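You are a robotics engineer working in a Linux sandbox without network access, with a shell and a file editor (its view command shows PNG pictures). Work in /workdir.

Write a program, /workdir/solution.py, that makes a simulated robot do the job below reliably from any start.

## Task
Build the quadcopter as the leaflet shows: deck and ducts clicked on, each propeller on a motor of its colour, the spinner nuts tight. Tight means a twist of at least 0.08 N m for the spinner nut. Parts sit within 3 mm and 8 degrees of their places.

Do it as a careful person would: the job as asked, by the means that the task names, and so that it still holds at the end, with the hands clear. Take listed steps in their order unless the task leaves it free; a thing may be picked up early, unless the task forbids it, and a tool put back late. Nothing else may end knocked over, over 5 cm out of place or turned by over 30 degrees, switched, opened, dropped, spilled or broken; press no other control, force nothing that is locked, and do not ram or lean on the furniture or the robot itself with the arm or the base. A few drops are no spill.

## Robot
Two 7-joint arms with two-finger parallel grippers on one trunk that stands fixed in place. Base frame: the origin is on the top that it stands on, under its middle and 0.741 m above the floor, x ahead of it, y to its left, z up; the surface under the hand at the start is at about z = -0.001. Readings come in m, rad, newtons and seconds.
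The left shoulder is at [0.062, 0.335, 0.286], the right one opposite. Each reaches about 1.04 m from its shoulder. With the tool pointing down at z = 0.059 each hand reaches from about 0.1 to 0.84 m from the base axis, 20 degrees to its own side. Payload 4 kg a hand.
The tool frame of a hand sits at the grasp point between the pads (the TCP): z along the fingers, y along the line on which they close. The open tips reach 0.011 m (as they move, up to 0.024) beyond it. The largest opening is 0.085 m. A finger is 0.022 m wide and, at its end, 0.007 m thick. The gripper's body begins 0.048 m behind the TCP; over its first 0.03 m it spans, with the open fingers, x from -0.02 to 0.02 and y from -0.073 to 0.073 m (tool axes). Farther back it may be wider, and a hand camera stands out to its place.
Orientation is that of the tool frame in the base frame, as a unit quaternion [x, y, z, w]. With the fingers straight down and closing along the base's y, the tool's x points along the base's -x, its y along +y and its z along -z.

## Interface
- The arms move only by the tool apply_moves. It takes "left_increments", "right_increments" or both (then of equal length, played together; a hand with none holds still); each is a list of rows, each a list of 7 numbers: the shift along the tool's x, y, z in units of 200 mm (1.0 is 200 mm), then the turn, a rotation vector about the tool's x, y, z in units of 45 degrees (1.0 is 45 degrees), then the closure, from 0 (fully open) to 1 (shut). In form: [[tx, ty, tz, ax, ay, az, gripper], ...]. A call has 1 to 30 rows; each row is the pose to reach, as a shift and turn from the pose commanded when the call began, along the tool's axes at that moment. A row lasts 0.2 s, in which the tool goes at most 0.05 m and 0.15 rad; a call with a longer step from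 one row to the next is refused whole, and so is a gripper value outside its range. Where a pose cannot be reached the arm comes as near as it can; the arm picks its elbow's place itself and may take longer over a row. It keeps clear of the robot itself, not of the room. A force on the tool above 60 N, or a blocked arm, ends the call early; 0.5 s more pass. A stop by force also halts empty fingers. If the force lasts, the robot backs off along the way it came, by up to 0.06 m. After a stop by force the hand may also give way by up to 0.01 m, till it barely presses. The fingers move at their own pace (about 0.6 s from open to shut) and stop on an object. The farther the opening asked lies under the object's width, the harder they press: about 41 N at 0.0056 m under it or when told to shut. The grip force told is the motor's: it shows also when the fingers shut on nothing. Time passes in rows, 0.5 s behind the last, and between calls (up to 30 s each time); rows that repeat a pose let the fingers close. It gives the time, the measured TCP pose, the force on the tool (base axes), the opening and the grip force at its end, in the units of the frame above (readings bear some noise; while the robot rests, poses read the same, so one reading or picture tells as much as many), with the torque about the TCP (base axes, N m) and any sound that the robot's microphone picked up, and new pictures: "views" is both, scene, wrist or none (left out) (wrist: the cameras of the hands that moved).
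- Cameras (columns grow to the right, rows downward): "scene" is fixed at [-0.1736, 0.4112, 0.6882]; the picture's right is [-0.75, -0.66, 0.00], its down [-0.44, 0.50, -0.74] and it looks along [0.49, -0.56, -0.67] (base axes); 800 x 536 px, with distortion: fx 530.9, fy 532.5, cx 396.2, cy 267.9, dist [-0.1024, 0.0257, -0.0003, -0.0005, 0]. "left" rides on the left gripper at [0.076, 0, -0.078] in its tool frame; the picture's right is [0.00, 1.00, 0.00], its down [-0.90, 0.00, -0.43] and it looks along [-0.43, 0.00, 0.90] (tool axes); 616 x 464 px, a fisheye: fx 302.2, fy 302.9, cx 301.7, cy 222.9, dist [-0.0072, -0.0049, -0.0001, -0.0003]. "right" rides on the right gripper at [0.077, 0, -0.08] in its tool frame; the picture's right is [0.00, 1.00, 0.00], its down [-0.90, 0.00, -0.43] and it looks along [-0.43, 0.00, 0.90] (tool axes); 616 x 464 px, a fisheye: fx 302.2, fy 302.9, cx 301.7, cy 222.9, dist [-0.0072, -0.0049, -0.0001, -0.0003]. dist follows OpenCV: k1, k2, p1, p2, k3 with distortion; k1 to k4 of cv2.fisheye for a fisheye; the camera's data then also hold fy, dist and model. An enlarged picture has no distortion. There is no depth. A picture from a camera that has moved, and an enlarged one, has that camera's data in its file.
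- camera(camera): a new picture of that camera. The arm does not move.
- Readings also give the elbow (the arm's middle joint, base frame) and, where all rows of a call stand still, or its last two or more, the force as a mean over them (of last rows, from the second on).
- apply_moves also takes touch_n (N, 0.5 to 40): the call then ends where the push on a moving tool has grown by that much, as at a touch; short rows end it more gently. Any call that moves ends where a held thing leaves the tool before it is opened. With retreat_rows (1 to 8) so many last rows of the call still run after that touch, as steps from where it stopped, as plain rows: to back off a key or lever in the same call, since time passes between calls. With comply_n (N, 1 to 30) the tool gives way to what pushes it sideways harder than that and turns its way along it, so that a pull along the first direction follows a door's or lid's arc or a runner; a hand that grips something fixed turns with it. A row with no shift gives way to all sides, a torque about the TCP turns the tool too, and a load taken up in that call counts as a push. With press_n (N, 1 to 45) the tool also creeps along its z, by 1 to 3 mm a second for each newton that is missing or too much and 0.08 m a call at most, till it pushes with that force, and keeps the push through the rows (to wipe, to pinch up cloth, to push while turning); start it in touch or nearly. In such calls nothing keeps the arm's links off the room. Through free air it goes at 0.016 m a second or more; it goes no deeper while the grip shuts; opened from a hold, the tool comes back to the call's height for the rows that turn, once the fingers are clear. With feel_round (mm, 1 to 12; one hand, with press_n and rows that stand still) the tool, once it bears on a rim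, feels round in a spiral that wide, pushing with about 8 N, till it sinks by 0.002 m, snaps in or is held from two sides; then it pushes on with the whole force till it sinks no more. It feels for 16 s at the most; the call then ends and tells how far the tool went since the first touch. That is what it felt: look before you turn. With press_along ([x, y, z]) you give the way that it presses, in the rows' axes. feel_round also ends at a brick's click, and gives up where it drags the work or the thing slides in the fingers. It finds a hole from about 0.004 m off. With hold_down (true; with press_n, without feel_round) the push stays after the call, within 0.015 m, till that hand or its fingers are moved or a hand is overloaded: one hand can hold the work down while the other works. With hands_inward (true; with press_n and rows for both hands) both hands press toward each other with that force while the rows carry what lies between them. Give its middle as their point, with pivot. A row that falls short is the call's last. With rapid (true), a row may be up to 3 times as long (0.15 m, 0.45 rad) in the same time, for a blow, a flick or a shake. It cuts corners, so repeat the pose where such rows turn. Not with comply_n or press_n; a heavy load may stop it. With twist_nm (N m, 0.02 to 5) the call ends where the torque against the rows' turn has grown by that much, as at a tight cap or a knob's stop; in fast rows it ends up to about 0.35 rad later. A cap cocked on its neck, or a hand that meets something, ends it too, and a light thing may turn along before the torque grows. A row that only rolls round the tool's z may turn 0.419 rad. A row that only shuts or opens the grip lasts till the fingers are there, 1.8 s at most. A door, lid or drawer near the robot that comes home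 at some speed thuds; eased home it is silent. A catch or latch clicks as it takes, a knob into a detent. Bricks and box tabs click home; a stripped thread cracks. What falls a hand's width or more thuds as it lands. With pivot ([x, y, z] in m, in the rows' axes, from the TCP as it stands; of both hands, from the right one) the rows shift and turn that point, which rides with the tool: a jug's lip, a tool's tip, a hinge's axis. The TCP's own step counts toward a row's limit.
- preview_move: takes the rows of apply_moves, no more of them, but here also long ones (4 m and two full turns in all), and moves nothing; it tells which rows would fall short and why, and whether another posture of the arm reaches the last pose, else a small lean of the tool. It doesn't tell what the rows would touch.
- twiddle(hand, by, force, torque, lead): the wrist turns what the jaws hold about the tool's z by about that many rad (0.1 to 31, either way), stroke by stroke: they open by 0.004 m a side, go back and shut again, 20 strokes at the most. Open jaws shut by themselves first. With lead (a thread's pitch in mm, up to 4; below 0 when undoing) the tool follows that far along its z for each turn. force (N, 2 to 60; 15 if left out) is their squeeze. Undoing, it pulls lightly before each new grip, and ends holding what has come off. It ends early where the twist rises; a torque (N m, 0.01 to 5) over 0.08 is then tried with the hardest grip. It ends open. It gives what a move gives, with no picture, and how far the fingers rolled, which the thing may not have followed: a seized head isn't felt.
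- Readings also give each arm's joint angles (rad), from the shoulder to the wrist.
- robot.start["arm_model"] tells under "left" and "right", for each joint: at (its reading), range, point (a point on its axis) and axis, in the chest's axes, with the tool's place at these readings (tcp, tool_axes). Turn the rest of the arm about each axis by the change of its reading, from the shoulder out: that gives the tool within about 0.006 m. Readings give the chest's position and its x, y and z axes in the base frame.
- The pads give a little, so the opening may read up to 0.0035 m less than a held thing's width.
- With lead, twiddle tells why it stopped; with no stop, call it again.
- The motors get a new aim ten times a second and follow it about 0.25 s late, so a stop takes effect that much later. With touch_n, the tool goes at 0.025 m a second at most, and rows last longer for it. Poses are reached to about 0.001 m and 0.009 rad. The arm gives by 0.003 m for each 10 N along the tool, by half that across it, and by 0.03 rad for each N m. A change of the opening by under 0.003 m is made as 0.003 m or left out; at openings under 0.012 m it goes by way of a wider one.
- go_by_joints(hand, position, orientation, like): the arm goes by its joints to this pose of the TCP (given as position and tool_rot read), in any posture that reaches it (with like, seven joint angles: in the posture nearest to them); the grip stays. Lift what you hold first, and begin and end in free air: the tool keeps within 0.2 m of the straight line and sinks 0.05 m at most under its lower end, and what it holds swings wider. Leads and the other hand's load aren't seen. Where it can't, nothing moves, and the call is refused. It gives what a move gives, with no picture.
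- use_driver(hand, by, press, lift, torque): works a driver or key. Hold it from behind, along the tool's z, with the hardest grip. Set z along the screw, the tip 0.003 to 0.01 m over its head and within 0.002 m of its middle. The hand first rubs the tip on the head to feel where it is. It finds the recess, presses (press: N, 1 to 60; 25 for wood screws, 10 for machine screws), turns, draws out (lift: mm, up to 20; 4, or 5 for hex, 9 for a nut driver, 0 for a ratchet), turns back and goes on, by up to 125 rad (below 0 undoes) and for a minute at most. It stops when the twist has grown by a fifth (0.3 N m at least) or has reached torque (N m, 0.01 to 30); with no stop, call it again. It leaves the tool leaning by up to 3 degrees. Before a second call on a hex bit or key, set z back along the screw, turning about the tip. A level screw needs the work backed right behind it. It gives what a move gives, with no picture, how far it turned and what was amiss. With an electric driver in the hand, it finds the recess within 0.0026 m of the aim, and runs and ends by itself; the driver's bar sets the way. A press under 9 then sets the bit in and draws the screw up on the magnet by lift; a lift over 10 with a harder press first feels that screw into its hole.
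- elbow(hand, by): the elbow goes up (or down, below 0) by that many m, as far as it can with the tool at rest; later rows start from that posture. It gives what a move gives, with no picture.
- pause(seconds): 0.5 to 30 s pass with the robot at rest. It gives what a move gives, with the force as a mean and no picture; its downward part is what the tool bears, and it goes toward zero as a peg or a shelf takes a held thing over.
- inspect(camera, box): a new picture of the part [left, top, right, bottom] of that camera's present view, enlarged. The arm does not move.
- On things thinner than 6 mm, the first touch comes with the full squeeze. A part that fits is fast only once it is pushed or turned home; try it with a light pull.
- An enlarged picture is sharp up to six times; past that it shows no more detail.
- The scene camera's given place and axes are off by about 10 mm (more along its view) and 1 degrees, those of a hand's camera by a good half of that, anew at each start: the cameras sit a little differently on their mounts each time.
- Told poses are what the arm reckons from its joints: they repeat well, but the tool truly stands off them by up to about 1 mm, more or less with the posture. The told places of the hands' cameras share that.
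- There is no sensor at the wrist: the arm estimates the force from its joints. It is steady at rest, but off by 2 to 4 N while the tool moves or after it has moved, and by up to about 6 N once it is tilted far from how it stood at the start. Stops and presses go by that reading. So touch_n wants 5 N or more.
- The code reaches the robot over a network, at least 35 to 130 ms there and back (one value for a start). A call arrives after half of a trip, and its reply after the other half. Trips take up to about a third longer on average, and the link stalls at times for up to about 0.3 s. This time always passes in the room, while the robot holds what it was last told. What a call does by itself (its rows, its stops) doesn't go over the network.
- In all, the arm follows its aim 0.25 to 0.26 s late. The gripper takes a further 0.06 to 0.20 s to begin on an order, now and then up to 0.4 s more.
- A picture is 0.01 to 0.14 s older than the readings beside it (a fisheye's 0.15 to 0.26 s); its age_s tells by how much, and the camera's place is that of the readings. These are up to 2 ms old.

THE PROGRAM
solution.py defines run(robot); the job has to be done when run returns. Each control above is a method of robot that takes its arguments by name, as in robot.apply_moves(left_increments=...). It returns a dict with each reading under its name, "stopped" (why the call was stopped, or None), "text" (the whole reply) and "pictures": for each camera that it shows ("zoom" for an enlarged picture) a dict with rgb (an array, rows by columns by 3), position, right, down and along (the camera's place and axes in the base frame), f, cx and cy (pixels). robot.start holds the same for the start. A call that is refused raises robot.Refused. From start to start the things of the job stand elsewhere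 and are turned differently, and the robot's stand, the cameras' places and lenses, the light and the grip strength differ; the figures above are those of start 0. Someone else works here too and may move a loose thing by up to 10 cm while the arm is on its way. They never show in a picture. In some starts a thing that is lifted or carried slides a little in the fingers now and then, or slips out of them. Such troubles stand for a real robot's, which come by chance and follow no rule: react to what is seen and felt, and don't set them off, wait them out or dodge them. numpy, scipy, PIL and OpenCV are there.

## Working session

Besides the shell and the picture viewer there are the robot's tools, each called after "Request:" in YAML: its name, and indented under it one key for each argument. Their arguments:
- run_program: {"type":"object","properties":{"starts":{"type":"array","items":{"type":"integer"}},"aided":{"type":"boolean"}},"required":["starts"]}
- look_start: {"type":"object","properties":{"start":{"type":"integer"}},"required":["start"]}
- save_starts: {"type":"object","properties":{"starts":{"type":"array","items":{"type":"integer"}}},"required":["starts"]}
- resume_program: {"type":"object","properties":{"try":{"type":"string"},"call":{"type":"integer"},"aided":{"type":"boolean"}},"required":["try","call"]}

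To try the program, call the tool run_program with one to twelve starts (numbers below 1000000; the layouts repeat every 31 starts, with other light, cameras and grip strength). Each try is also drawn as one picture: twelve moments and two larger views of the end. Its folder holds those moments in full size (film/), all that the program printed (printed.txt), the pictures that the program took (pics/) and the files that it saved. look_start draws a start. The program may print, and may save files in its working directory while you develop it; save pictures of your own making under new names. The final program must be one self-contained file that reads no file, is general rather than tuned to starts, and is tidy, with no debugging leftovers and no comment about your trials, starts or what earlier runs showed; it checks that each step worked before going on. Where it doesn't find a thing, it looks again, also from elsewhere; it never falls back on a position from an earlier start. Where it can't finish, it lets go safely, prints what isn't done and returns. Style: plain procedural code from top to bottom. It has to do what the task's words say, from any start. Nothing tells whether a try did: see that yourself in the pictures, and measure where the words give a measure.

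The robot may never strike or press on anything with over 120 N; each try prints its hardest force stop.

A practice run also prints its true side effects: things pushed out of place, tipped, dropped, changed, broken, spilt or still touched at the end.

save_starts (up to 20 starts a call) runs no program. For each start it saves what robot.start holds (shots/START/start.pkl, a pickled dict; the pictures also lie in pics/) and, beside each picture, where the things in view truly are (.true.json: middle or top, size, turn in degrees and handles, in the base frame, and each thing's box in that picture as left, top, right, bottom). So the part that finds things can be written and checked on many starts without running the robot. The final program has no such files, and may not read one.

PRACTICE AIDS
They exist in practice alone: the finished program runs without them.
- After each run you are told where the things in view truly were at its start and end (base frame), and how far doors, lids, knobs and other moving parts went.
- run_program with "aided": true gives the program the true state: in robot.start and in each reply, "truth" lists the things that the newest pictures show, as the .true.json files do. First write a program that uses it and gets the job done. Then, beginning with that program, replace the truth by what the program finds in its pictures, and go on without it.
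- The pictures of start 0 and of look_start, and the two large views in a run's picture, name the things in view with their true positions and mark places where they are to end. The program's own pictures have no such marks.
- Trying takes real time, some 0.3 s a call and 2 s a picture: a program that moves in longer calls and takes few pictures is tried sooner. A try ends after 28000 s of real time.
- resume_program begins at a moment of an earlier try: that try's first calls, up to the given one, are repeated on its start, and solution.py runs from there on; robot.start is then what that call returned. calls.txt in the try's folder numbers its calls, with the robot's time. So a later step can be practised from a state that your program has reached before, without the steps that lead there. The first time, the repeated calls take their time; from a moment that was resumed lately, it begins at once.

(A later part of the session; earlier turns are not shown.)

Request:
run_program:
  starts: [56,52,82,104,61,59,65,74,77,60,63,87]

```text
start 56: the program ran to its end; ended at 2615 s after 1023 calls; force stops 0; side effects: none; picture: runs/042_start56/film.png
truly, at the start (base frame, m): quadcopter frame middle [0.167, -0.551, 0.018], turned -114.0 degrees; flight board middle [-0.03, -0.621, 0.003], turned 50.0 degrees; small camera middle [0.081, -0.839, 0.01], turned -58.0 degrees; flight battery middle [0.039, -0.679, 0.01], turned -99.0 degrees; orange propeller middle [0.121, -0.709, 0.016], turned -107.0 degrees; green propeller middle [0.161, -0.722, 0.016], turned -107.0 degrees; green propeller middle [0.201, -0.734, 0.016], turned -107.0 degrees; orange propeller middle [0.241, -0.746, 0.016], turned -107.0 degrees; battery deck middle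 [-0.147, -0.585, 0.003], turned -98.0 degrees; propeller duct middle [0.127, -0.22, 0.009], turned -124.0 degrees; propeller duct middle [-0.063, -0.441, 0.009], turned -164.0 degrees; propeller duct middle [0.263, -0.244, 0.009], turned -139.0 degrees; propeller duct middle [0.203, -0.387, 0.009], turned -18.0 degrees; spinner nut middle [0.334, -0.821, 0.004], turned -57.0 degrees; spinner nut middle [0.116, -0.8, 0.004], turned -94.0 degrees; spinner nut middle [0.278, -0.579, 0.004], turned -179.0 degrees
truly, at the end (base frame, m): quadcopter frame middle [-0.016, -0.66, 0.018], turned 150.0 degrees; flight board middle [-0.018, -0.664, 0.019], turned 150.0 degrees; flight battery middle [-0.018, -0.664, 0.051], turned 150.0 degrees; orange propeller middle [-0.1, -0.669, 0.027], turned -120.0 degrees; green propeller middle [0.018, -0.737, 0.027], turned 59.0 degrees; green propeller middle [-0.049, -0.582, 0.027], turned -122.0 degrees; battery deck middle [-0.018, -0.663, 0.041], turned -30.0 degrees; propeller duct middle [-0.049, -0.583, 0.021], turned -121.0 degrees; propeller duct middle [-0.1, -0.669, 0.021], turned -30.0 degrees; propeller duct middle [0.018, -0.737, 0.021], turned -121.0 degrees; spinner nut middle [-0.049, -0.583, 0.042], turned 173.0 degrees; spinner nut middle [-0.1, -0.669, 0.042], turned -25.0 degrees; racing wheel middle [0.338, 0.337, 0.032], turned -14.0 degrees; racing wheel middle [0.257, 0.357, 0.032], turned -14.0 degrees; wheel board middle [0.307, 0.38, 0.002], turned -104.0 degrees; car battery middle [0.481, 0.379, 0.007], turned -104.0 degrees
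The quadcopter is built.

start 52: the program ran to its end; ended at 2202 s after 867 calls; force stops 0; side effects: none; picture: runs/042_start52/film.png
truly, at the start (base frame, m): quadcopter frame middle [0.379, -0.124, 0.019], turned -123.0 degrees; flight board middle [0.174, -0.075, 0.004], turned 1.0 degrees; small camera middle [0.516, -0.01, 0.011], turned -5.0 degrees; flight battery middle [0.329, -0.375, 0.011], turned -150.0 degrees; orange propeller middle [0.396, -0.292, 0.017], turned -77.0 degrees; green propeller middle [0.437, -0.283, 0.017], turned -77.0 degrees; green propeller middle [0.478, -0.274, 0.017], turned -77.0 degrees; orange propeller middle [0.519, -0.265, 0.017], turned -77.0 degrees; battery deck middle [0.552, -0.363, 0.004], turned -125.0 degrees; propeller duct middle [0.211, 0.049, 0.011], turned 170.0 degrees; propeller duct middle [0.373, 0.058, 0.011], turned -13.0 degrees; propeller duct middle [0.446, 0.232, 0.011], turned 89.0 degrees; propeller duct middle [0.166, 0.176, 0.011], turned 82.0 degrees; spinner nut middle [0.647, -0.336, 0.005], turned -169.0 degrees; spinner nut middle [0.474, 0.043, 0.005], turned -3.0 degrees; spinner nut middle [0.56, -0.191, 0.005], turned -11.0 degrees
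truly, at the end (base frame, m): quadcopter frame middle [0.379, -0.094, 0.019], turned -129.0 degrees; flight board middle [0.383, -0.097, 0.02], turned -129.0 degrees; small camera middle [0.334, -0.059, 0.023], turned -128.0 degrees; flight battery middle [0.383, -0.097, 0.052], turned 51.0 degrees; orange propeller middle [0.383, -0.01, 0.028], turned -37.0 degrees; green propeller middle [0.461, -0.073, 0.028], turned 144.0 degrees; green propeller middle [0.298, -0.116, 0.028], turned -39.0 degrees; orange propeller middle [0.376, -0.179, 0.028], turned 143.0 degrees; battery deck middle [0.382, -0.097, 0.042], turned 51.0 degrees; propeller duct middle [0.376, -0.179, 0.023], turned 141.0 degrees; propeller duct middle [0.383, -0.01, 0.023], turned -129.0 degrees; propeller duct middle [0.298, -0.116, 0.023], turned -39.0 degrees; propeller duct middle [0.461, -0.073, 0.023], turned -129.0 degrees; spinner nut middle [0.376, -0.179, 0.044], turned -167.0 degrees; spinner nut middle [0.298, -0.116, 0.044], turned 23.0 degrees; spinner nut middle [0.383, -0.01, 0.044], turned -95.0 degrees
The quadcopter is built.

start 82: the program ran to its end; ended at 2322 s after 939 calls; force stops 0; side effects: none; picture: runs/042_start82/film.png
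truly, at the start (base frame, m): quadcopter frame middle [0.334, -0.188, 0.022], turned 173.0 degrees; flight board middle [0.288, -0.068, 0.007], turned -82.0 degrees; small camera middle [0.245, -0.429, 0.014], turned -76.0 degrees; flight battery middle [0.579, -0.442, 0.014], turned -65.0 degrees; orange propeller middle [0.264, -0.334, 0.02], turned -98.0 degrees; green propeller middle [0.306, -0.339, 0.02], turned -98.0 degrees; green propeller middle [0.347, -0.345, 0.02], turned -98.0 degrees; orange propeller middle [0.389, -0.351, 0.02], turned -98.0 degrees; battery deck middle [0.128, -0.21, 0.007], turned -151.0 degrees; propeller duct middle [0.22, 0.127, 0.014], turned 177.0 degrees; propeller duct middle [0.133, -0.066, 0.014], turned 68.0 degrees; propeller duct middle [0.444, 0.138, 0.014], turned -104.0 degrees; propeller duct middle [0.439, 0.002, 0.014], turned 102.0 degrees; spinner nut middle [0.333, -0.441, 0.008], turned 28.0 degrees; spinner nut middle [0.28, -0.477, 0.008], turned 151.0 degrees; spinner nut middle [0.508, -0.118, 0.008], turned 104.0 degrees
truly, at the end (base frame, m): quadcopter frame middle [0.339, -0.184, 0.022], turned 168.0 degrees; flight board middle [0.338, -0.187, 0.023], turned -12.0 degrees; small camera middle [0.35, -0.128, 0.026], turned 168.0 degrees; flight battery middle [0.339, -0.187, 0.055], turned -12.0 degrees; orange propeller middle [0.262, -0.219, 0.031], turned 78.0 degrees; green propeller middle [0.283, -0.121, 0.031], turned -101.0 degrees; green propeller middle [0.395, -0.246, 0.031], turned -103.0 degrees; orange propeller middle [0.416, -0.148, 0.031], turned 78.0 degrees; battery deck middle [0.338, -0.187, 0.045], turned -12.0 degrees; propeller duct middle [0.283, -0.121, 0.026],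 turned 79.0 degrees; propeller duct middle [0.416, -0.148, 0.026], turned -12.0 degrees; propeller duct middle [0.396, -0.246, 0.026], turned 78.0 degrees; propeller duct middle [0.262, -0.219, 0.026], turned 169.0 degrees; spinner nut middle [0.396, -0.246, 0.047], turned -25.0 degrees; spinner nut middle [0.416, -0.148, 0.047], turned 36.0 degrees; spinner nut middle [0.262, -0.219, 0.047], turned -52.0 degrees
The quadcopter is built.

start 104: the program ran to its end; ended at 2258 s after 875 calls; force stops 0; side effects: none; picture: runs/042_start104/film.png
truly, at the start (base frame, m): quadcopter frame middle [0.369, -0.318, 0.021], turned -133.0 degrees; flight board middle [0.145, -0.402, 0.006], turned -14.0 degrees; small camera middle [0.225, -0.569, 0.013], turned 166.0 degrees; flight battery middle [0.194, -0.332, 0.013], turned 176.0 degrees; orange propeller middle [0.295, -0.482, 0.019], turned -96.0 degrees; green propeller middle [0.336, -0.486, 0.019], turned -96.0 degrees; green propeller middle [0.378, -0.49, 0.019], turned -96.0 degrees; orange propeller middle [0.42, -0.494, 0.019], turned -96.0 degrees; battery deck middle [0.127, -0.489, 0.006], turned 115.0 degrees; propeller duct middle [0.263, 0.004, 0.012], turned -63.0 degrees; propeller duct middle [0.326, -0.139, 0.012], turned -89.0 degrees; propeller duct middle [0.498, -0.046, 0.012], turned -77.0 degrees; propeller duct middle [0.173, -0.222, 0.012], turned -47.0 degrees; spinner nut middle [0.215, -0.406, 0.007], turned -160.0 degrees; spinner nut middle [0.535, -0.68, 0.007], turned -1.0 degrees; spinner nut middle [0.409, -0.619, 0.007], turned -103.0 degrees
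truly, at the end (base frame, m): quadcopter frame middle [0.364, -0.295, 0.021], turned -142.0 degrees; flight board middle [0.367, -0.298, 0.022], turned 38.0 degrees; small camera middle [0.329, -0.249, 0.025], turned -142.0 degrees; flight battery middle [0.367, -0.298, 0.054], turned -142.0 degrees; orange propeller middle [0.388, -0.214, 0.03], turned -52.0 degrees; green propeller middle [0.28, -0.297, 0.03], turned -53.0 degrees; green propeller middle [0.449, -0.293, 0.03], turned 128.0 degrees; orange propeller middle [0.341, -0.376, 0.03], turned 129.0 degrees; battery deck middle [0.367, -0.298, 0.044], turned -142.0 degrees; propeller duct middle [0.449, -0.293, 0.024], turned 38.0 degrees; propeller duct middle [0.388, -0.214, 0.024], turned -143.0 degrees; propeller duct middle [0.341, -0.376, 0.024], turned -53.0 degrees; propeller duct middle [0.28, -0.297, 0.024], turned 37.0 degrees; spinner nut middle [0.341, -0.376, 0.045], turned 64.0 degrees; spinner nut middle [0.28, -0.297, 0.045], turned -128.0 degrees; spinner nut middle [0.449, -0.293, 0.045], turned -5.0 degrees
The quadcopter is built.

start 61: the program ran to its end; ended at 2049 s after 793 calls; force stops 0; side effects: none; picture: runs/042_start61/film.png
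truly, at the start (base frame, m): quadcopter frame middle [0.355, -0.12, 0.017], turned -82.0 degrees; flight board middle [0.149, -0.173, 0.002], turned 176.0 degrees; small camera middle [0.583, -0.304, 0.009], turned -103.0 degrees; flight battery middle [0.386, -0.38, 0.009], turned 99.0 degrees; orange propeller middle [0.32, -0.28, 0.015], turned -85.0 degrees; green propeller middle [0.362, -0.276, 0.015], turned -85.0 degrees; green propeller middle [0.403, -0.272, 0.015], turned -85.0 degrees; orange propeller middle [0.445, -0.268, 0.015], turned -85.0 degrees; battery deck middle [0.176, -0.325, 0.002], turned -55.0 degrees; propeller duct middle [0.184, 0.19, 0.008], turned -80.0 degrees; propeller duct middle [0.301, 0.069, 0.008], turned -73.0 degrees; propeller duct middle [0.173, 0.031, 0.008], turned 36.0 degrees; propeller duct middle [0.401, 0.213, 0.008], turned -160.0 degrees; spinner nut middle [0.259, -0.31, 0.003], turned -87.0 degrees; spinner nut middle [0.472, -0.091, 0.003], turned -67.0 degrees; spinner nut middle [0.44, -0.363, 0.003], turned -4.0 degrees
truly, at the end (base frame, m): quadcopter frame middle [0.36, -0.095, 0.017], turned -86.0 degrees; flight board middle [0.365, -0.095, 0.018], turned -85.0 degrees; small camera middle [0.303, -0.099, 0.021], turned -86.0 degrees; flight battery middle [0.365, -0.094, 0.05], turned 94.0 degrees; orange propeller middle [0.306, -0.031, 0.026], turned 4.0 degrees; green propeller middle [0.316, -0.167, 0.026], turned 4.0 degrees; green propeller middle [0.405, -0.023, 0.026], turned 5.0 degrees; orange propeller middle [0.415, -0.159, 0.026], turned 3.0 degrees; battery deck middle [0.364, -0.095, 0.04], turned -86.0 degrees; propeller duct middle [0.405, -0.024, 0.02], turned 95.0 degrees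; propeller duct middle [0.306, -0.031, 0.02], turned -175.0 degrees; propeller duct middle [0.316, -0.167, 0.02], turned 4.0 degrees; propeller duct middle [0.415, -0.159, 0.02], turned -86.0 degrees; spinner nut middle [0.405, -0.024, 0.041], turned 61.0 degrees; spinner nut middle [0.415, -0.159, 0.041], turned -96.0 degrees; spinner nut middle [0.316, -0.167, 0.041], turned -61.0 degrees
The quadcopter is built.

start 59: the program ran to its end; ended at 1996 s after 763 calls; force stops 0; side effects: none; picture: runs/042_start59/film.png
truly, at the start (base frame, m): quadcopter frame middle [0.366, -0.048, 0.014], turned -71.0 degrees; flight board middle [0.237, -0.091, -0.001], turned 14.0 degrees; small camera middle [0.405, -0.183, 0.006], turned -31.0 degrees; flight battery middle [0.543, -0.358, 0.006], turned 99.0 degrees; orange propeller middle [0.318, -0.338, 0.013], turned -55.0 degrees; green propeller middle [0.352, -0.314, 0.013], turned -55.0 degrees; green propeller middle [0.386, -0.29, 0.013], turned -55.0 degrees; orange propeller middle [0.42, -0.265, 0.013], turned -55.0 degrees; battery deck middle [0.13, -0.124, -0.001], turned 70.0 degrees; propeller duct middle [0.135, 0.21, 0.006], turned 26.0 degrees; propeller duct middle [0.191, 0.015, 0.006], turned 101.0 degrees; propeller duct middle [0.459, 0.291, 0.006], turned -143.0 degrees; propeller duct middle [0.314, 0.13, 0.006], turned 72.0 degrees; spinner nut middle [0.262, -0.151, 0.001], turned -173.0 degrees; spinner nut middle [0.485, -0.105, 0.001], turned -71.0 degrees; spinner nut middle [0.487, -0.213, 0.001], turned 2.0 degrees
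truly, at the end (base frame, m): quadcopter frame middle [0.368, -0.046, 0.014], turned -74.0 degrees; flight board middle [0.372, -0.045, 0.015], turned 106.0 degrees; small camera middle [0.313, -0.062, 0.018], turned -74.0 degrees; flight battery middle [0.373, -0.044, 0.048], turned 106.0 degrees; orange propeller middle [0.435, -0.097, 0.024], turned -164.0 degrees; green propeller middle [0.339, -0.125, 0.024], turned 15.0 degrees; green propeller middle [0.398, 0.033, 0.024], turned -165.0 degrees; orange propeller middle [0.301, 0.006, 0.024], turned 15.0 degrees; battery deck middle [0.372, -0.045, 0.038], turned 106.0 degrees; propeller duct middle [0.302, 0.006, 0.018], turned -74.0 degrees; propeller duct middle [0.339, -0.125, 0.018], turned 105.0 degrees; propeller duct middle [0.435, -0.098, 0.018], turned 16.0 degrees; propeller duct middle [0.398, 0.033, 0.018], turned -74.0 degrees; spinner nut middle [0.398, 0.033, 0.039], turned -117.0 degrees; spinner nut middle [0.435, -0.098, 0.039], turned 109.0 degrees; spinner nut middle [0.302, 0.006, 0.039], turned -88.0 degrees
The quadcopter is built.

start 65: the program ran to its end; ended at 2126 s after 786 calls; force stops 0; side effects: none; picture: runs/042_start65/film.png
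truly, at the start (base frame, m): quadcopter frame middle [0.38, -0.046, 0.015], turned -69.0 degrees; flight board middle [0.188, -0.117, 0.0], turned -122.0 degrees; small camera middle [0.521, -0.058, 0.007], turned -96.0 degrees; flight battery middle [0.506, -0.285, 0.007], turned 19.0 degrees; orange propeller middle [0.381, -0.21, 0.013], turned -78.0 degrees; green propeller middle [0.422, -0.201, 0.013], turned -78.0 degrees; green propeller middle [0.463, -0.192, 0.013], turned -78.0 degrees; orange propeller middle [0.504, -0.183, 0.013], turned -78.0 degrees; battery deck middle [0.319, -0.342, 0.0], turned -125.0 degrees; propeller duct middle [0.219, 0.255, 0.006], turned 180.0 degrees; propeller duct middle [0.2, -0.011, 0.006], turned -72.0 degrees; propeller duct middle [0.572, 0.268, 0.006], turned 46.0 degrees; propeller duct middle [0.323, 0.126, 0.006], turned -65.0 degrees; spinner nut middle [0.172, -0.235, 0.001], turned 71.0 degrees; spinner nut middle [0.5, 0.056, 0.001], turned 81.0 degrees; spinner nut middle [0.703, -0.289, 0.001], turned -51.0 degrees
truly, at the end (base frame, m): quadcopter frame middle [0.36, -0.034, 0.015], turned -74.0 degrees; flight board middle [0.364, -0.033, 0.016], turned -74.0 degrees; small camera middle [0.305, -0.049, 0.019], turned -74.0 degrees; flight battery middle [0.364, -0.033, 0.048], turned -75.0 degrees; orange propeller middle [0.426, -0.086, 0.024], turned -164.0 degrees; green propeller middle [0.39, 0.045, 0.024], turned -169.0 degrees; green propeller middle [0.33, -0.113, 0.024], turned 14.0 degrees; orange propeller middle [0.294, 0.018, 0.024], turned 14.0 degrees; battery deck middle [0.364, -0.033, 0.038], turned 106.0 degrees; propeller duct middle [0.39, 0.045, 0.018], turned 16.0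 degrees; propeller duct middle [0.293, 0.018, 0.018], turned -164.0 degrees; propeller duct middle [0.33, -0.113, 0.018], turned 106.0 degrees; propeller duct middle [0.426, -0.086, 0.018], turned 16.0 degrees; spinner nut middle [0.39, 0.045, 0.039], turned -122.0 degrees; spinner nut middle [0.293, 0.018, 0.039], turned 30.0 degrees; spinner nut middle [0.33, -0.113, 0.039], turned -121.0 degrees
The quadcopter is built.

start 74: the program ran to its end; ended at 2228 s after 848 calls; force stops 0; side effects: none; picture: runs/042_start74/film.png
truly, at the start (base frame, m): quadcopter frame middle [0.397, -0.224, 0.015], turned -98.0 degrees; flight board middle [0.16, -0.135, 0.0], turned -86.0 degrees; small camera middle [0.156, -0.263, 0.007], turned 65.0 degrees; flight battery middle [0.256, -0.238, 0.007], turned 10.0 degrees; orange propeller middle [0.181, -0.403, 0.013], turned -101.0 degrees; green propeller middle [0.222, -0.411, 0.013], turned -101.0 degrees; green propeller middle [0.263, -0.42, 0.013], turned -101.0 degrees; orange propeller middle [0.305, -0.428, 0.013], turned -101.0 degrees; battery deck middle [0.312, -0.538, 0.0], turned 131.0 degrees; propeller duct middle [0.18, 0.099, 0.006], turned 138.0 degrees; propeller duct middle [0.288, -0.064, 0.006], turned -98.0 degrees; propeller duct middle [0.402, -0.062, 0.006], turned 164.0 degrees; propeller duct middle [0.056, -0.182, 0.006], turned -15.0 degrees; spinner nut middle [0.236, -0.301, 0.001], turned -84.0 degrees; spinner nut middle [0.401, -0.607, 0.0], turned 81.0 degrees; spinner nut middle [0.286, -0.336, 0.001], turned 176.0 degrees
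truly, at the end (base frame, m): quadcopter frame middle [0.377, -0.193, 0.015], turned -103.0 degrees; flight board middle [0.382, -0.194, 0.016], turned -103.0 degrees; small camera middle [0.322, -0.18, 0.019], turned -103.0 degrees; flight battery middle [0.382, -0.195, 0.048], turned 76.0 degrees; orange propeller middle [0.345, -0.116, 0.024], turned -13.0 degrees; green propeller middle [0.442, -0.139, 0.024], turned 167.0 degrees; green propeller middle [0.313, -0.248, 0.024], turned -13.0 degrees; orange propeller middle [0.411, -0.271, 0.024], turned 167.0 degrees; battery deck middle [0.381, -0.194, 0.038], turned 77.0 degrees; propeller duct middle [0.41, -0.271, 0.018], turned 167.0 degrees; propeller duct middle [0.345, -0.116, 0.018], turned -104.0 degrees; propeller duct middle [0.442, -0.139, 0.018], turned 76.0 degrees; propeller duct middle [0.313, -0.248, 0.018], turned 77.0 degrees; spinner nut middle [0.41, -0.271, 0.039], turned 40.0 degrees; spinner nut middle [0.313, -0.248, 0.039], turned 134.0 degrees; spinner nut middle [0.442, -0.139, 0.039], turned 151.0 degrees
The quadcopter is built.

start 77: the program ran to its end; ended at 2133 s after 791 calls; force stops 1, the hardest at 60 N; side effects: none; picture: runs/042_start77/film.png
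truly, at the start (base frame, m): quadcopter frame middle [0.376, 0.016, 0.018], turned -92.0 degrees; flight board middle [0.191, -0.286, 0.003], turned -5.0 degrees; small camera middle [0.501, -0.081, 0.01], turned -88.0 degrees; flight battery middle [0.486, -0.306, 0.01], turned 118.0 degrees; orange propeller middle [0.329, -0.224, 0.016], turned -82.0 degrees; green propeller middle [0.371, -0.218, 0.016], turned -82.0 degrees; green propeller middle [0.412, -0.212, 0.016], turned -82.0 degrees; orange propeller middle [0.454, -0.206, 0.016], turned -82.0 degrees; battery deck middle [0.349, -0.323, 0.003], turned -86.0 degrees; propeller duct middle [0.054, 0.183, 0.01], turned -60.0 degrees; propeller duct middle [0.155, -0.047, 0.01], turned -167.0 degrees; propeller duct middle [0.301, 0.23, 0.01], turned -86.0 degrees; propeller duct middle [0.198, 0.12, 0.01], turned 22.0 degrees; spinner nut middle [0.526, -0.167, 0.004], turned -11.0 degrees; spinner nut middle [0.223, -0.123, 0.004], turned 21.0 degrees; spinner nut middle [0.626, -0.271, 0.004], turned 48.0 degrees
truly, at the end (base frame, m): quadcopter frame middle [0.372, 0.02, 0.018], turned -99.0 degrees; flight board middle [0.377, 0.019, 0.019], turned -99.0 degrees; small camera middle [0.316, 0.029, 0.022], turned -99.0 degrees; flight battery middle [0.377, 0.02, 0.051], turned 81.0 degrees; orange propeller middle [0.333, 0.095, 0.027], turned -9.0 degrees; green propeller middle [0.313, -0.039, 0.027], turned -9.0 degrees; green propeller middle [0.432, 0.08, 0.027], turned -9.0 degrees; orange propeller middle [0.411, -0.055, 0.027], turned -9.0 degrees; battery deck middle [0.376, 0.02, 0.041], turned 81.0 degrees; propeller duct middle [0.312, -0.039, 0.022], turned 172.0 degrees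; propeller duct middle [0.411, -0.055, 0.022], turned 171.0 degrees; propeller duct middle [0.432, 0.08, 0.022], turned 82.0 degrees; propeller duct middle [0.333, 0.095, 0.022], turned -99.0 degrees; spinner nut middle [0.432, 0.08, 0.043], turned 103.0 degrees; spinner nut middle [0.411, -0.055, 0.043], turned 151.0 degrees; spinner nut middle [0.333, 0.095, 0.043], turned -128.0 degrees
The quadcopter is built.

start 60: the program ran to its end; ended at 2090 s after 821 calls; force stops 0; side effects: none; picture: runs/042_start60/film.png
truly, at the start (base frame, m): quadcopter frame middle [0.311, -0.263, 0.015], turned -88.0 degrees; flight board middle [0.081, -0.415, 0.0], turned 141.0 degrees; small camera middle [0.344, -0.567, 0.007], turned -144.0 degrees; flight battery middle [0.426, -0.589, 0.007], turned 27.0 degrees; orange propeller middle [0.276, -0.476, 0.013], turned -87.0 degrees; green propeller middle [0.318, -0.474, 0.013], turned -87.0 degrees; green propeller middle [0.36, -0.472, 0.013], turned -87.0 degrees; orange propeller middle [0.402, -0.47, 0.013], turned -87.0 degrees; battery deck middle [0.279, -0.587, 0.0], turned -13.0 degrees; propeller duct middle [0.237, 0.007, 0.006], turned 119.0 degrees; propeller duct middle [0.159, -0.219, 0.006], turned 97.0 degrees; propeller duct middle [0.414, 0.071, 0.006], turned -145.0 degrees; propeller duct middle [0.378, -0.101, 0.006], turned -82.0 degrees; spinner nut middle [0.363, -0.378, 0.001], turned -47.0 degrees; spinner nut middle [0.171, -0.374, 0.001], turned 34.0 degrees; spinner nut middle [0.292, -0.406, 0.001], turned 2.0 degrees
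truly, at the end (base frame, m): quadcopter frame middle [0.317, -0.256, 0.015], turned -92.0 degrees; flight board middle [0.321, -0.256, 0.016], turned -92.0 degrees; small camera middle [0.259, -0.254, 0.019], turned -92.0 degrees; flight battery middle [0.322, -0.256, 0.048], turned -92.0 degrees; orange propeller middle [0.269, -0.186, 0.024], turned -1.0 degrees; green propeller middle [0.265, -0.322, 0.024], turned -3.0 degrees; green propeller middle [0.369, -0.19, 0.024], turned 179.0 degrees; orange propeller middle [0.365, -0.325, 0.024], turned -4.0 degrees; battery deck middle [0.321, -0.256, 0.038], turned -92.0 degrees; propeller duct middle [0.265, -0.322, 0.018], turned 178.0 degrees; propeller duct middle [0.365, -0.326, 0.018], turned 88.0 degrees; propeller duct middle [0.369, -0.19, 0.018], turned 179.0 degrees; propeller duct middle [0.269, -0.186, 0.018], turned -91.0 degrees; spinner nut middle [0.365, -0.326, 0.039], turned -73.0 degrees; spinner nut middle [0.269, -0.186, 0.039], turned -174.0 degrees; spinner nut middle [0.369, -0.19, 0.039], turned -3.0 degrees
The quadcopter is built.

start 63: the program ran to its end; ended at 2375 s after 878 calls; force stops 0; side effects: none; picture: runs/042_start63/film.png
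truly, at the start (base frame, m): quadcopter frame middle [0.309, -0.173, 0.017], turned -101.0 degrees; flight board middle [0.22, -0.451, 0.002], turned -37.0 degrees; small camera middle [0.172, -0.363, 0.009], turned 23.0 degrees; flight battery middle [0.434, -0.469, 0.009], turned 161.0 degrees; orange propeller middle [0.259, -0.359, 0.015], turned -100.0 degrees; green propeller middle [0.3, -0.366, 0.015], turned -100.0 degrees; green propeller middle [0.341, -0.373, 0.015], turned -100.0 degrees; orange propeller middle [0.383, -0.38, 0.015], turned -100.0 degrees; battery deck middle [0.138, -0.188, 0.002], turned 123.0 degrees; propeller duct middle [0.148, -0.006, 0.009], turned 52.0 degrees; propeller duct middle [0.175, 0.174, 0.009], turned 44.0 degrees; propeller duct middle [0.515, 0.103, 0.009], turned 34.0 degrees; propeller duct middle [0.323, 0.026, 0.009], turned 4.0 degrees; spinner nut middle [0.334, -0.478, 0.003], turned -9.0 degrees; spinner nut middle [0.527, -0.476, 0.003], turned 146.0 degrees; spinner nut middle [0.283, -0.287, 0.003], turned -43.0 degrees
truly, at the end (base frame, m): quadcopter frame middle [0.317, -0.167, 0.017], turned -107.0 degrees; flight board middle [0.32, -0.168, 0.018], turned 73.0 degrees; small camera middle [0.262, -0.15, 0.021], turned -107.0 degrees; flight battery middle [0.321, -0.168, 0.05], turned 73.0 degrees; orange propeller middle [0.289, -0.087, 0.026], turned -18.0 degrees; green propeller middle [0.249, -0.217, 0.026], turned -17.0 degrees; green propeller middle [0.384, -0.116, 0.026], turned 164.0 degrees; orange propeller middle [0.345, -0.246, 0.026], turned -18.0 degrees; battery deck middle [0.321, -0.168, 0.04], turned 73.0 degrees; propeller duct middle [0.25, -0.217, 0.021], turned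 162.0 degrees; propeller duct middle [0.289, -0.087, 0.021], turned -106.0 degrees; propeller duct middle [0.345, -0.246, 0.021], turned 73.0 degrees; propeller duct middle [0.385, -0.116, 0.021], turned 164.0 degrees; spinner nut middle [0.289, -0.087, 0.042], turned -49.0 degrees; spinner nut middle [0.25, -0.217, 0.042], turned -112.0 degrees; spinner nut middle [0.345, -0.246, 0.042], turned -46.0 degrees
The quadcopter is built.

start 87: the program ran to its end; ended at 734 s after 350 calls; force stops 0; side effects: none; picture: runs/042_start87/film.png
truly, at the start (base frame, m): quadcopter frame middle [0.167, -0.551, 0.019], turned -114.0 degrees; flight board middle [-0.029, -0.621, 0.004], turned 50.0 degrees; small camera middle [0.081, -0.839, 0.011], turned -58.0 degrees; flight battery middle [0.039, -0.679, 0.011], turned -99.0 degrees; orange propeller middle [0.121, -0.709, 0.018], turned -107.0 degrees; green propeller middle [0.161, -0.722, 0.018], turned -107.0 degrees; green propeller middle [0.201, -0.734, 0.018], turned -107.0 degrees; orange propeller middle [0.241, -0.746, 0.018], turned -107.0 degrees; battery deck middle [-0.147, -0.585, 0.004], turned -98.0 degrees; propeller duct middle [0.127, -0.22, 0.011], turned -124.0 degrees; propeller duct middle [-0.063, -0.441, 0.011], turned -164.0 degrees; propeller duct middle [0.263, -0.244, 0.011], turned -139.0 degrees; propeller duct middle [0.203, -0.387, 0.011], turned -18.0 degrees; spinner nut middle [0.334, -0.821, 0.005], turned -57.0 degrees; spinner nut middle [0.116, -0.8, 0.005], turned -94.0 degrees; spinner nut middle [0.278, -0.579, 0.005], turned -179.0 degrees
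truly, at the end (base frame, m): quadcopter frame middle [-0.02, -0.66, 0.019], turned 156.0 degrees; flight board middle [-0.022, -0.663, 0.02], turned -24.0 degrees; small camera middle [-0.243, -0.742, 0.011], turned -24.0 degrees; flight battery middle [0.536, -0.224, 0.011], turned 21.0 degrees; orange propeller middle [0.121, -0.709, 0.018], turned -107.0 degrees; green propeller middle [0.161, -0.722, 0.018], turned -107.0 degrees; green propeller middle [0.201, -0.734, 0.018], turned -107.0 degrees; orange propeller middle [0.241, -0.746, 0.018], turned -107.0 degrees; battery deck middle [-0.147, -0.585, 0.004], turned -98.0 degrees; propeller duct middle [0.127, -0.22, 0.011], turned -124.0 degrees; propeller duct middle [-0.063, -0.441, 0.011], turned -164.0 degrees; propeller duct middle [0.263, -0.244, 0.011], turned -139.0 degrees; propeller duct middle [0.203, -0.387, 0.011], turned -18.0 degrees; spinner nut middle [0.334, -0.821, 0.005], turned -57.0 degrees; spinner nut middle [0.116, -0.8, 0.005], turned -94.0 degrees; spinner nut middle [0.278, -0.579, 0.005], turned -179.0 degrees
Not fitted: camera, deck, battery, duct, duct, duct, duct, orange propeller, green propeller, orange propeller, green propeller, spinner nut, spinner nut, spinner nut, spinner nut.
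```

```bash
cd /workdir && ls runs | tail -15 && cat lg.sh
```

```text
039_start21
040_start21
041_start21
042_start104
042_start52
042_start56
042_start59
042_start60
042_start61
042_start63
042_start65
042_start74
042_start77
042_start82
042_start87
#!/bin/bash
# usage: lg.sh [run-dir-pattern]
d=$(ls -d /workdir/runs/*$1 | tail -1); echo $d
sed '/^Traceback/,/^$/{/^[A-Z]/!d}' $d/log.txt | grep -v "[<>] travel.*\(True\|call\)\|> plan_\|adopt\|go_by\|let_go\|> sight_load\|building_sites\|^ *\[\|plan_seating\|plan_shift <\|^THING\|> mount\|> relocate\|put_away\|> keep_to\|keep_to_frame True\|[<>] check_seat\|< look_\|< sweep\|< find_lost\|> make_fast\|> tighten" | sed 's/apply_moves //; s/M \[[^]]*\] //; s/; the commanded pose.*//; s/the force on the tool changed by as much as was asked/touch/; s/  */ /g'
```

```bash
cd /workdir && cat runs/042_start87/printed.txt | tail -50; bash lg.sh 042_start87 | tail -80
```

```text
Not fitted: camera, deck, battery, duct, duct, duct, duct, orange propeller, green propeller, orange propeller, green propeller, spinner nut, spinner nut, spinner nut, spinner nut.
 < plan_shift None (0.1s)
 < plan_shift None (0.1s)
 < relocate False (0.0s)
 < clear_away False (0.2s)
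< make_room True (0.6s)
==== ADVANCE ['camera'] call 348
< plan_shift None (0.1s)
< plan_shift None (0.1s)
> make_room [{'kind': 'camera', 'pose': array([[ 0.8 , -0.52, 0.3 , -34.56],
 > clear_away <camera loose [ -34.56 -668.37 5.53] yaw 4.3 tilt 61.1> [call 348 t 696.0]
 < plan_shift None (0.1s)
 < plan_shift None (0.1s)
 < relocate False (0.0s)
 < clear_away False (0.2s)
< make_room True (0.5s)
==== ADVANCE ['camera'] call 348
< plan_shift None (0.1s)
< plan_shift None (0.1s)
> make_room [{'kind': 'camera', 'pose': array([[ 0.8 , -0.52, 0.3 , -34.56],
 > clear_away <camera loose [ -34.56 -668.37 5.53] yaw 4.3 tilt 61.1> [call 348 t 696.0]
 < plan_shift None (0.1s)
 < plan_shift None (0.1s)
 < relocate False (0.0s)
 < clear_away False (0.2s)
< make_room True (0.6s)
==== ADVANCE ['camera'] call 348
< plan_shift None (0.1s)
< plan_shift None (0.1s)
> make_room [{'kind': 'camera', 'pose': array([[ 0.8 , -0.52, 0.3 , -34.56],
 > clear_away <camera loose [ -34.56 -668.37 5.53] yaw 4.3 tilt 61.1> [call 348 t 696.0]
 < plan_shift None (0.1s)
 < plan_shift None (0.1s)
 < relocate False (0.0s)
 < clear_away False (0.2s)
< make_room True (0.6s)
==== ADVANCE ['camera'] call 348
< plan_shift None (0.1s)
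< plan_shift None (0.1s)
> make_room [{'kind': 'camera', 'pose': array([[ 0.8 , -0.52, 0.3 , -34.56],
 > clear_away <camera loose [ -34.56 -668.37 5.53] yaw 4.3 tilt 61.1> [call 348 t 696.0]
 < plan_shift None (0.1s)
 < plan_shift None (0.1s)
 < relocate False (0.0s)
 < clear_away False (0.2s)
< make_room True (0.6s)
==== ADVANCE ['camera'] call 348
< plan_shift None (0.2s)
< plan_shift None (0.2s)
> make_room [{'kind': 'camera', 'pose': array([[ 0.8 , -0.52, 0.3 , -34.56],
 > clear_away <camera loose [ -34.56 -668.37 5.53] yaw 4.3 tilt 61.1> [call 348 t 696.0]
 < plan_shift None (0.1s)
 < plan_shift None (0.1s)
 < relocate False (0.0s)
 < clear_away False (0.2s)
< make_room True (0.7s)
==== ADVANCE ['camera'] call 348
< plan_shift None (0.1s)
< plan_shift None (0.1s)
> make_room [{'kind': 'camera', 'pose': array([[ 0.8 , -0.52, 0.3 , -34.56],
 > clear_away <camera loose [ -34.56 -668.37 5.53] yaw 4.3 tilt 61.1> [call 348 t 696.0]
 < plan_shift None (0.1s)
 < plan_shift None (0.1s)
 < relocate False (0.0s)
 < clear_away False (0.2s)
< make_room True (0.6s)
==== ADVANCE ['camera'] call 348
< plan_shift None (0.1s)
< plan_shift None (0.1s)
> make_room [{'kind': 'camera', 'pose': array([[ 0.8 , -0.52, 0.3 , -34.56],
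 > clear_away <camera loose [ -34.56 -668.37 5.53] yaw 4.3 tilt 61.1> [call 348 t 696.0]
 < plan_shift None (0.1s)
 < plan_shift None (0.1s)
 < relocate False (0.0s)
 < clear_away False (0.2s)
< make_room True (0.6s)
 SWING right delta [ 1.13 -0.17 0.05 -0.42 -0.01 0.41 0.02] max 1.13 time 3.4 joint err 0.102 pose err [0.41 0. ]
TIME 734.2 calls 350 real 1725
ARM left False [0. 0. 0.] [0. 0. 0.] 0.0
ARM right True [ 1.07 3.33 -5.39] [19.54 -1.73 8.61] -3.44
ROOM {'front': -140, 'right': -836, 'back': 661} -14.25
```

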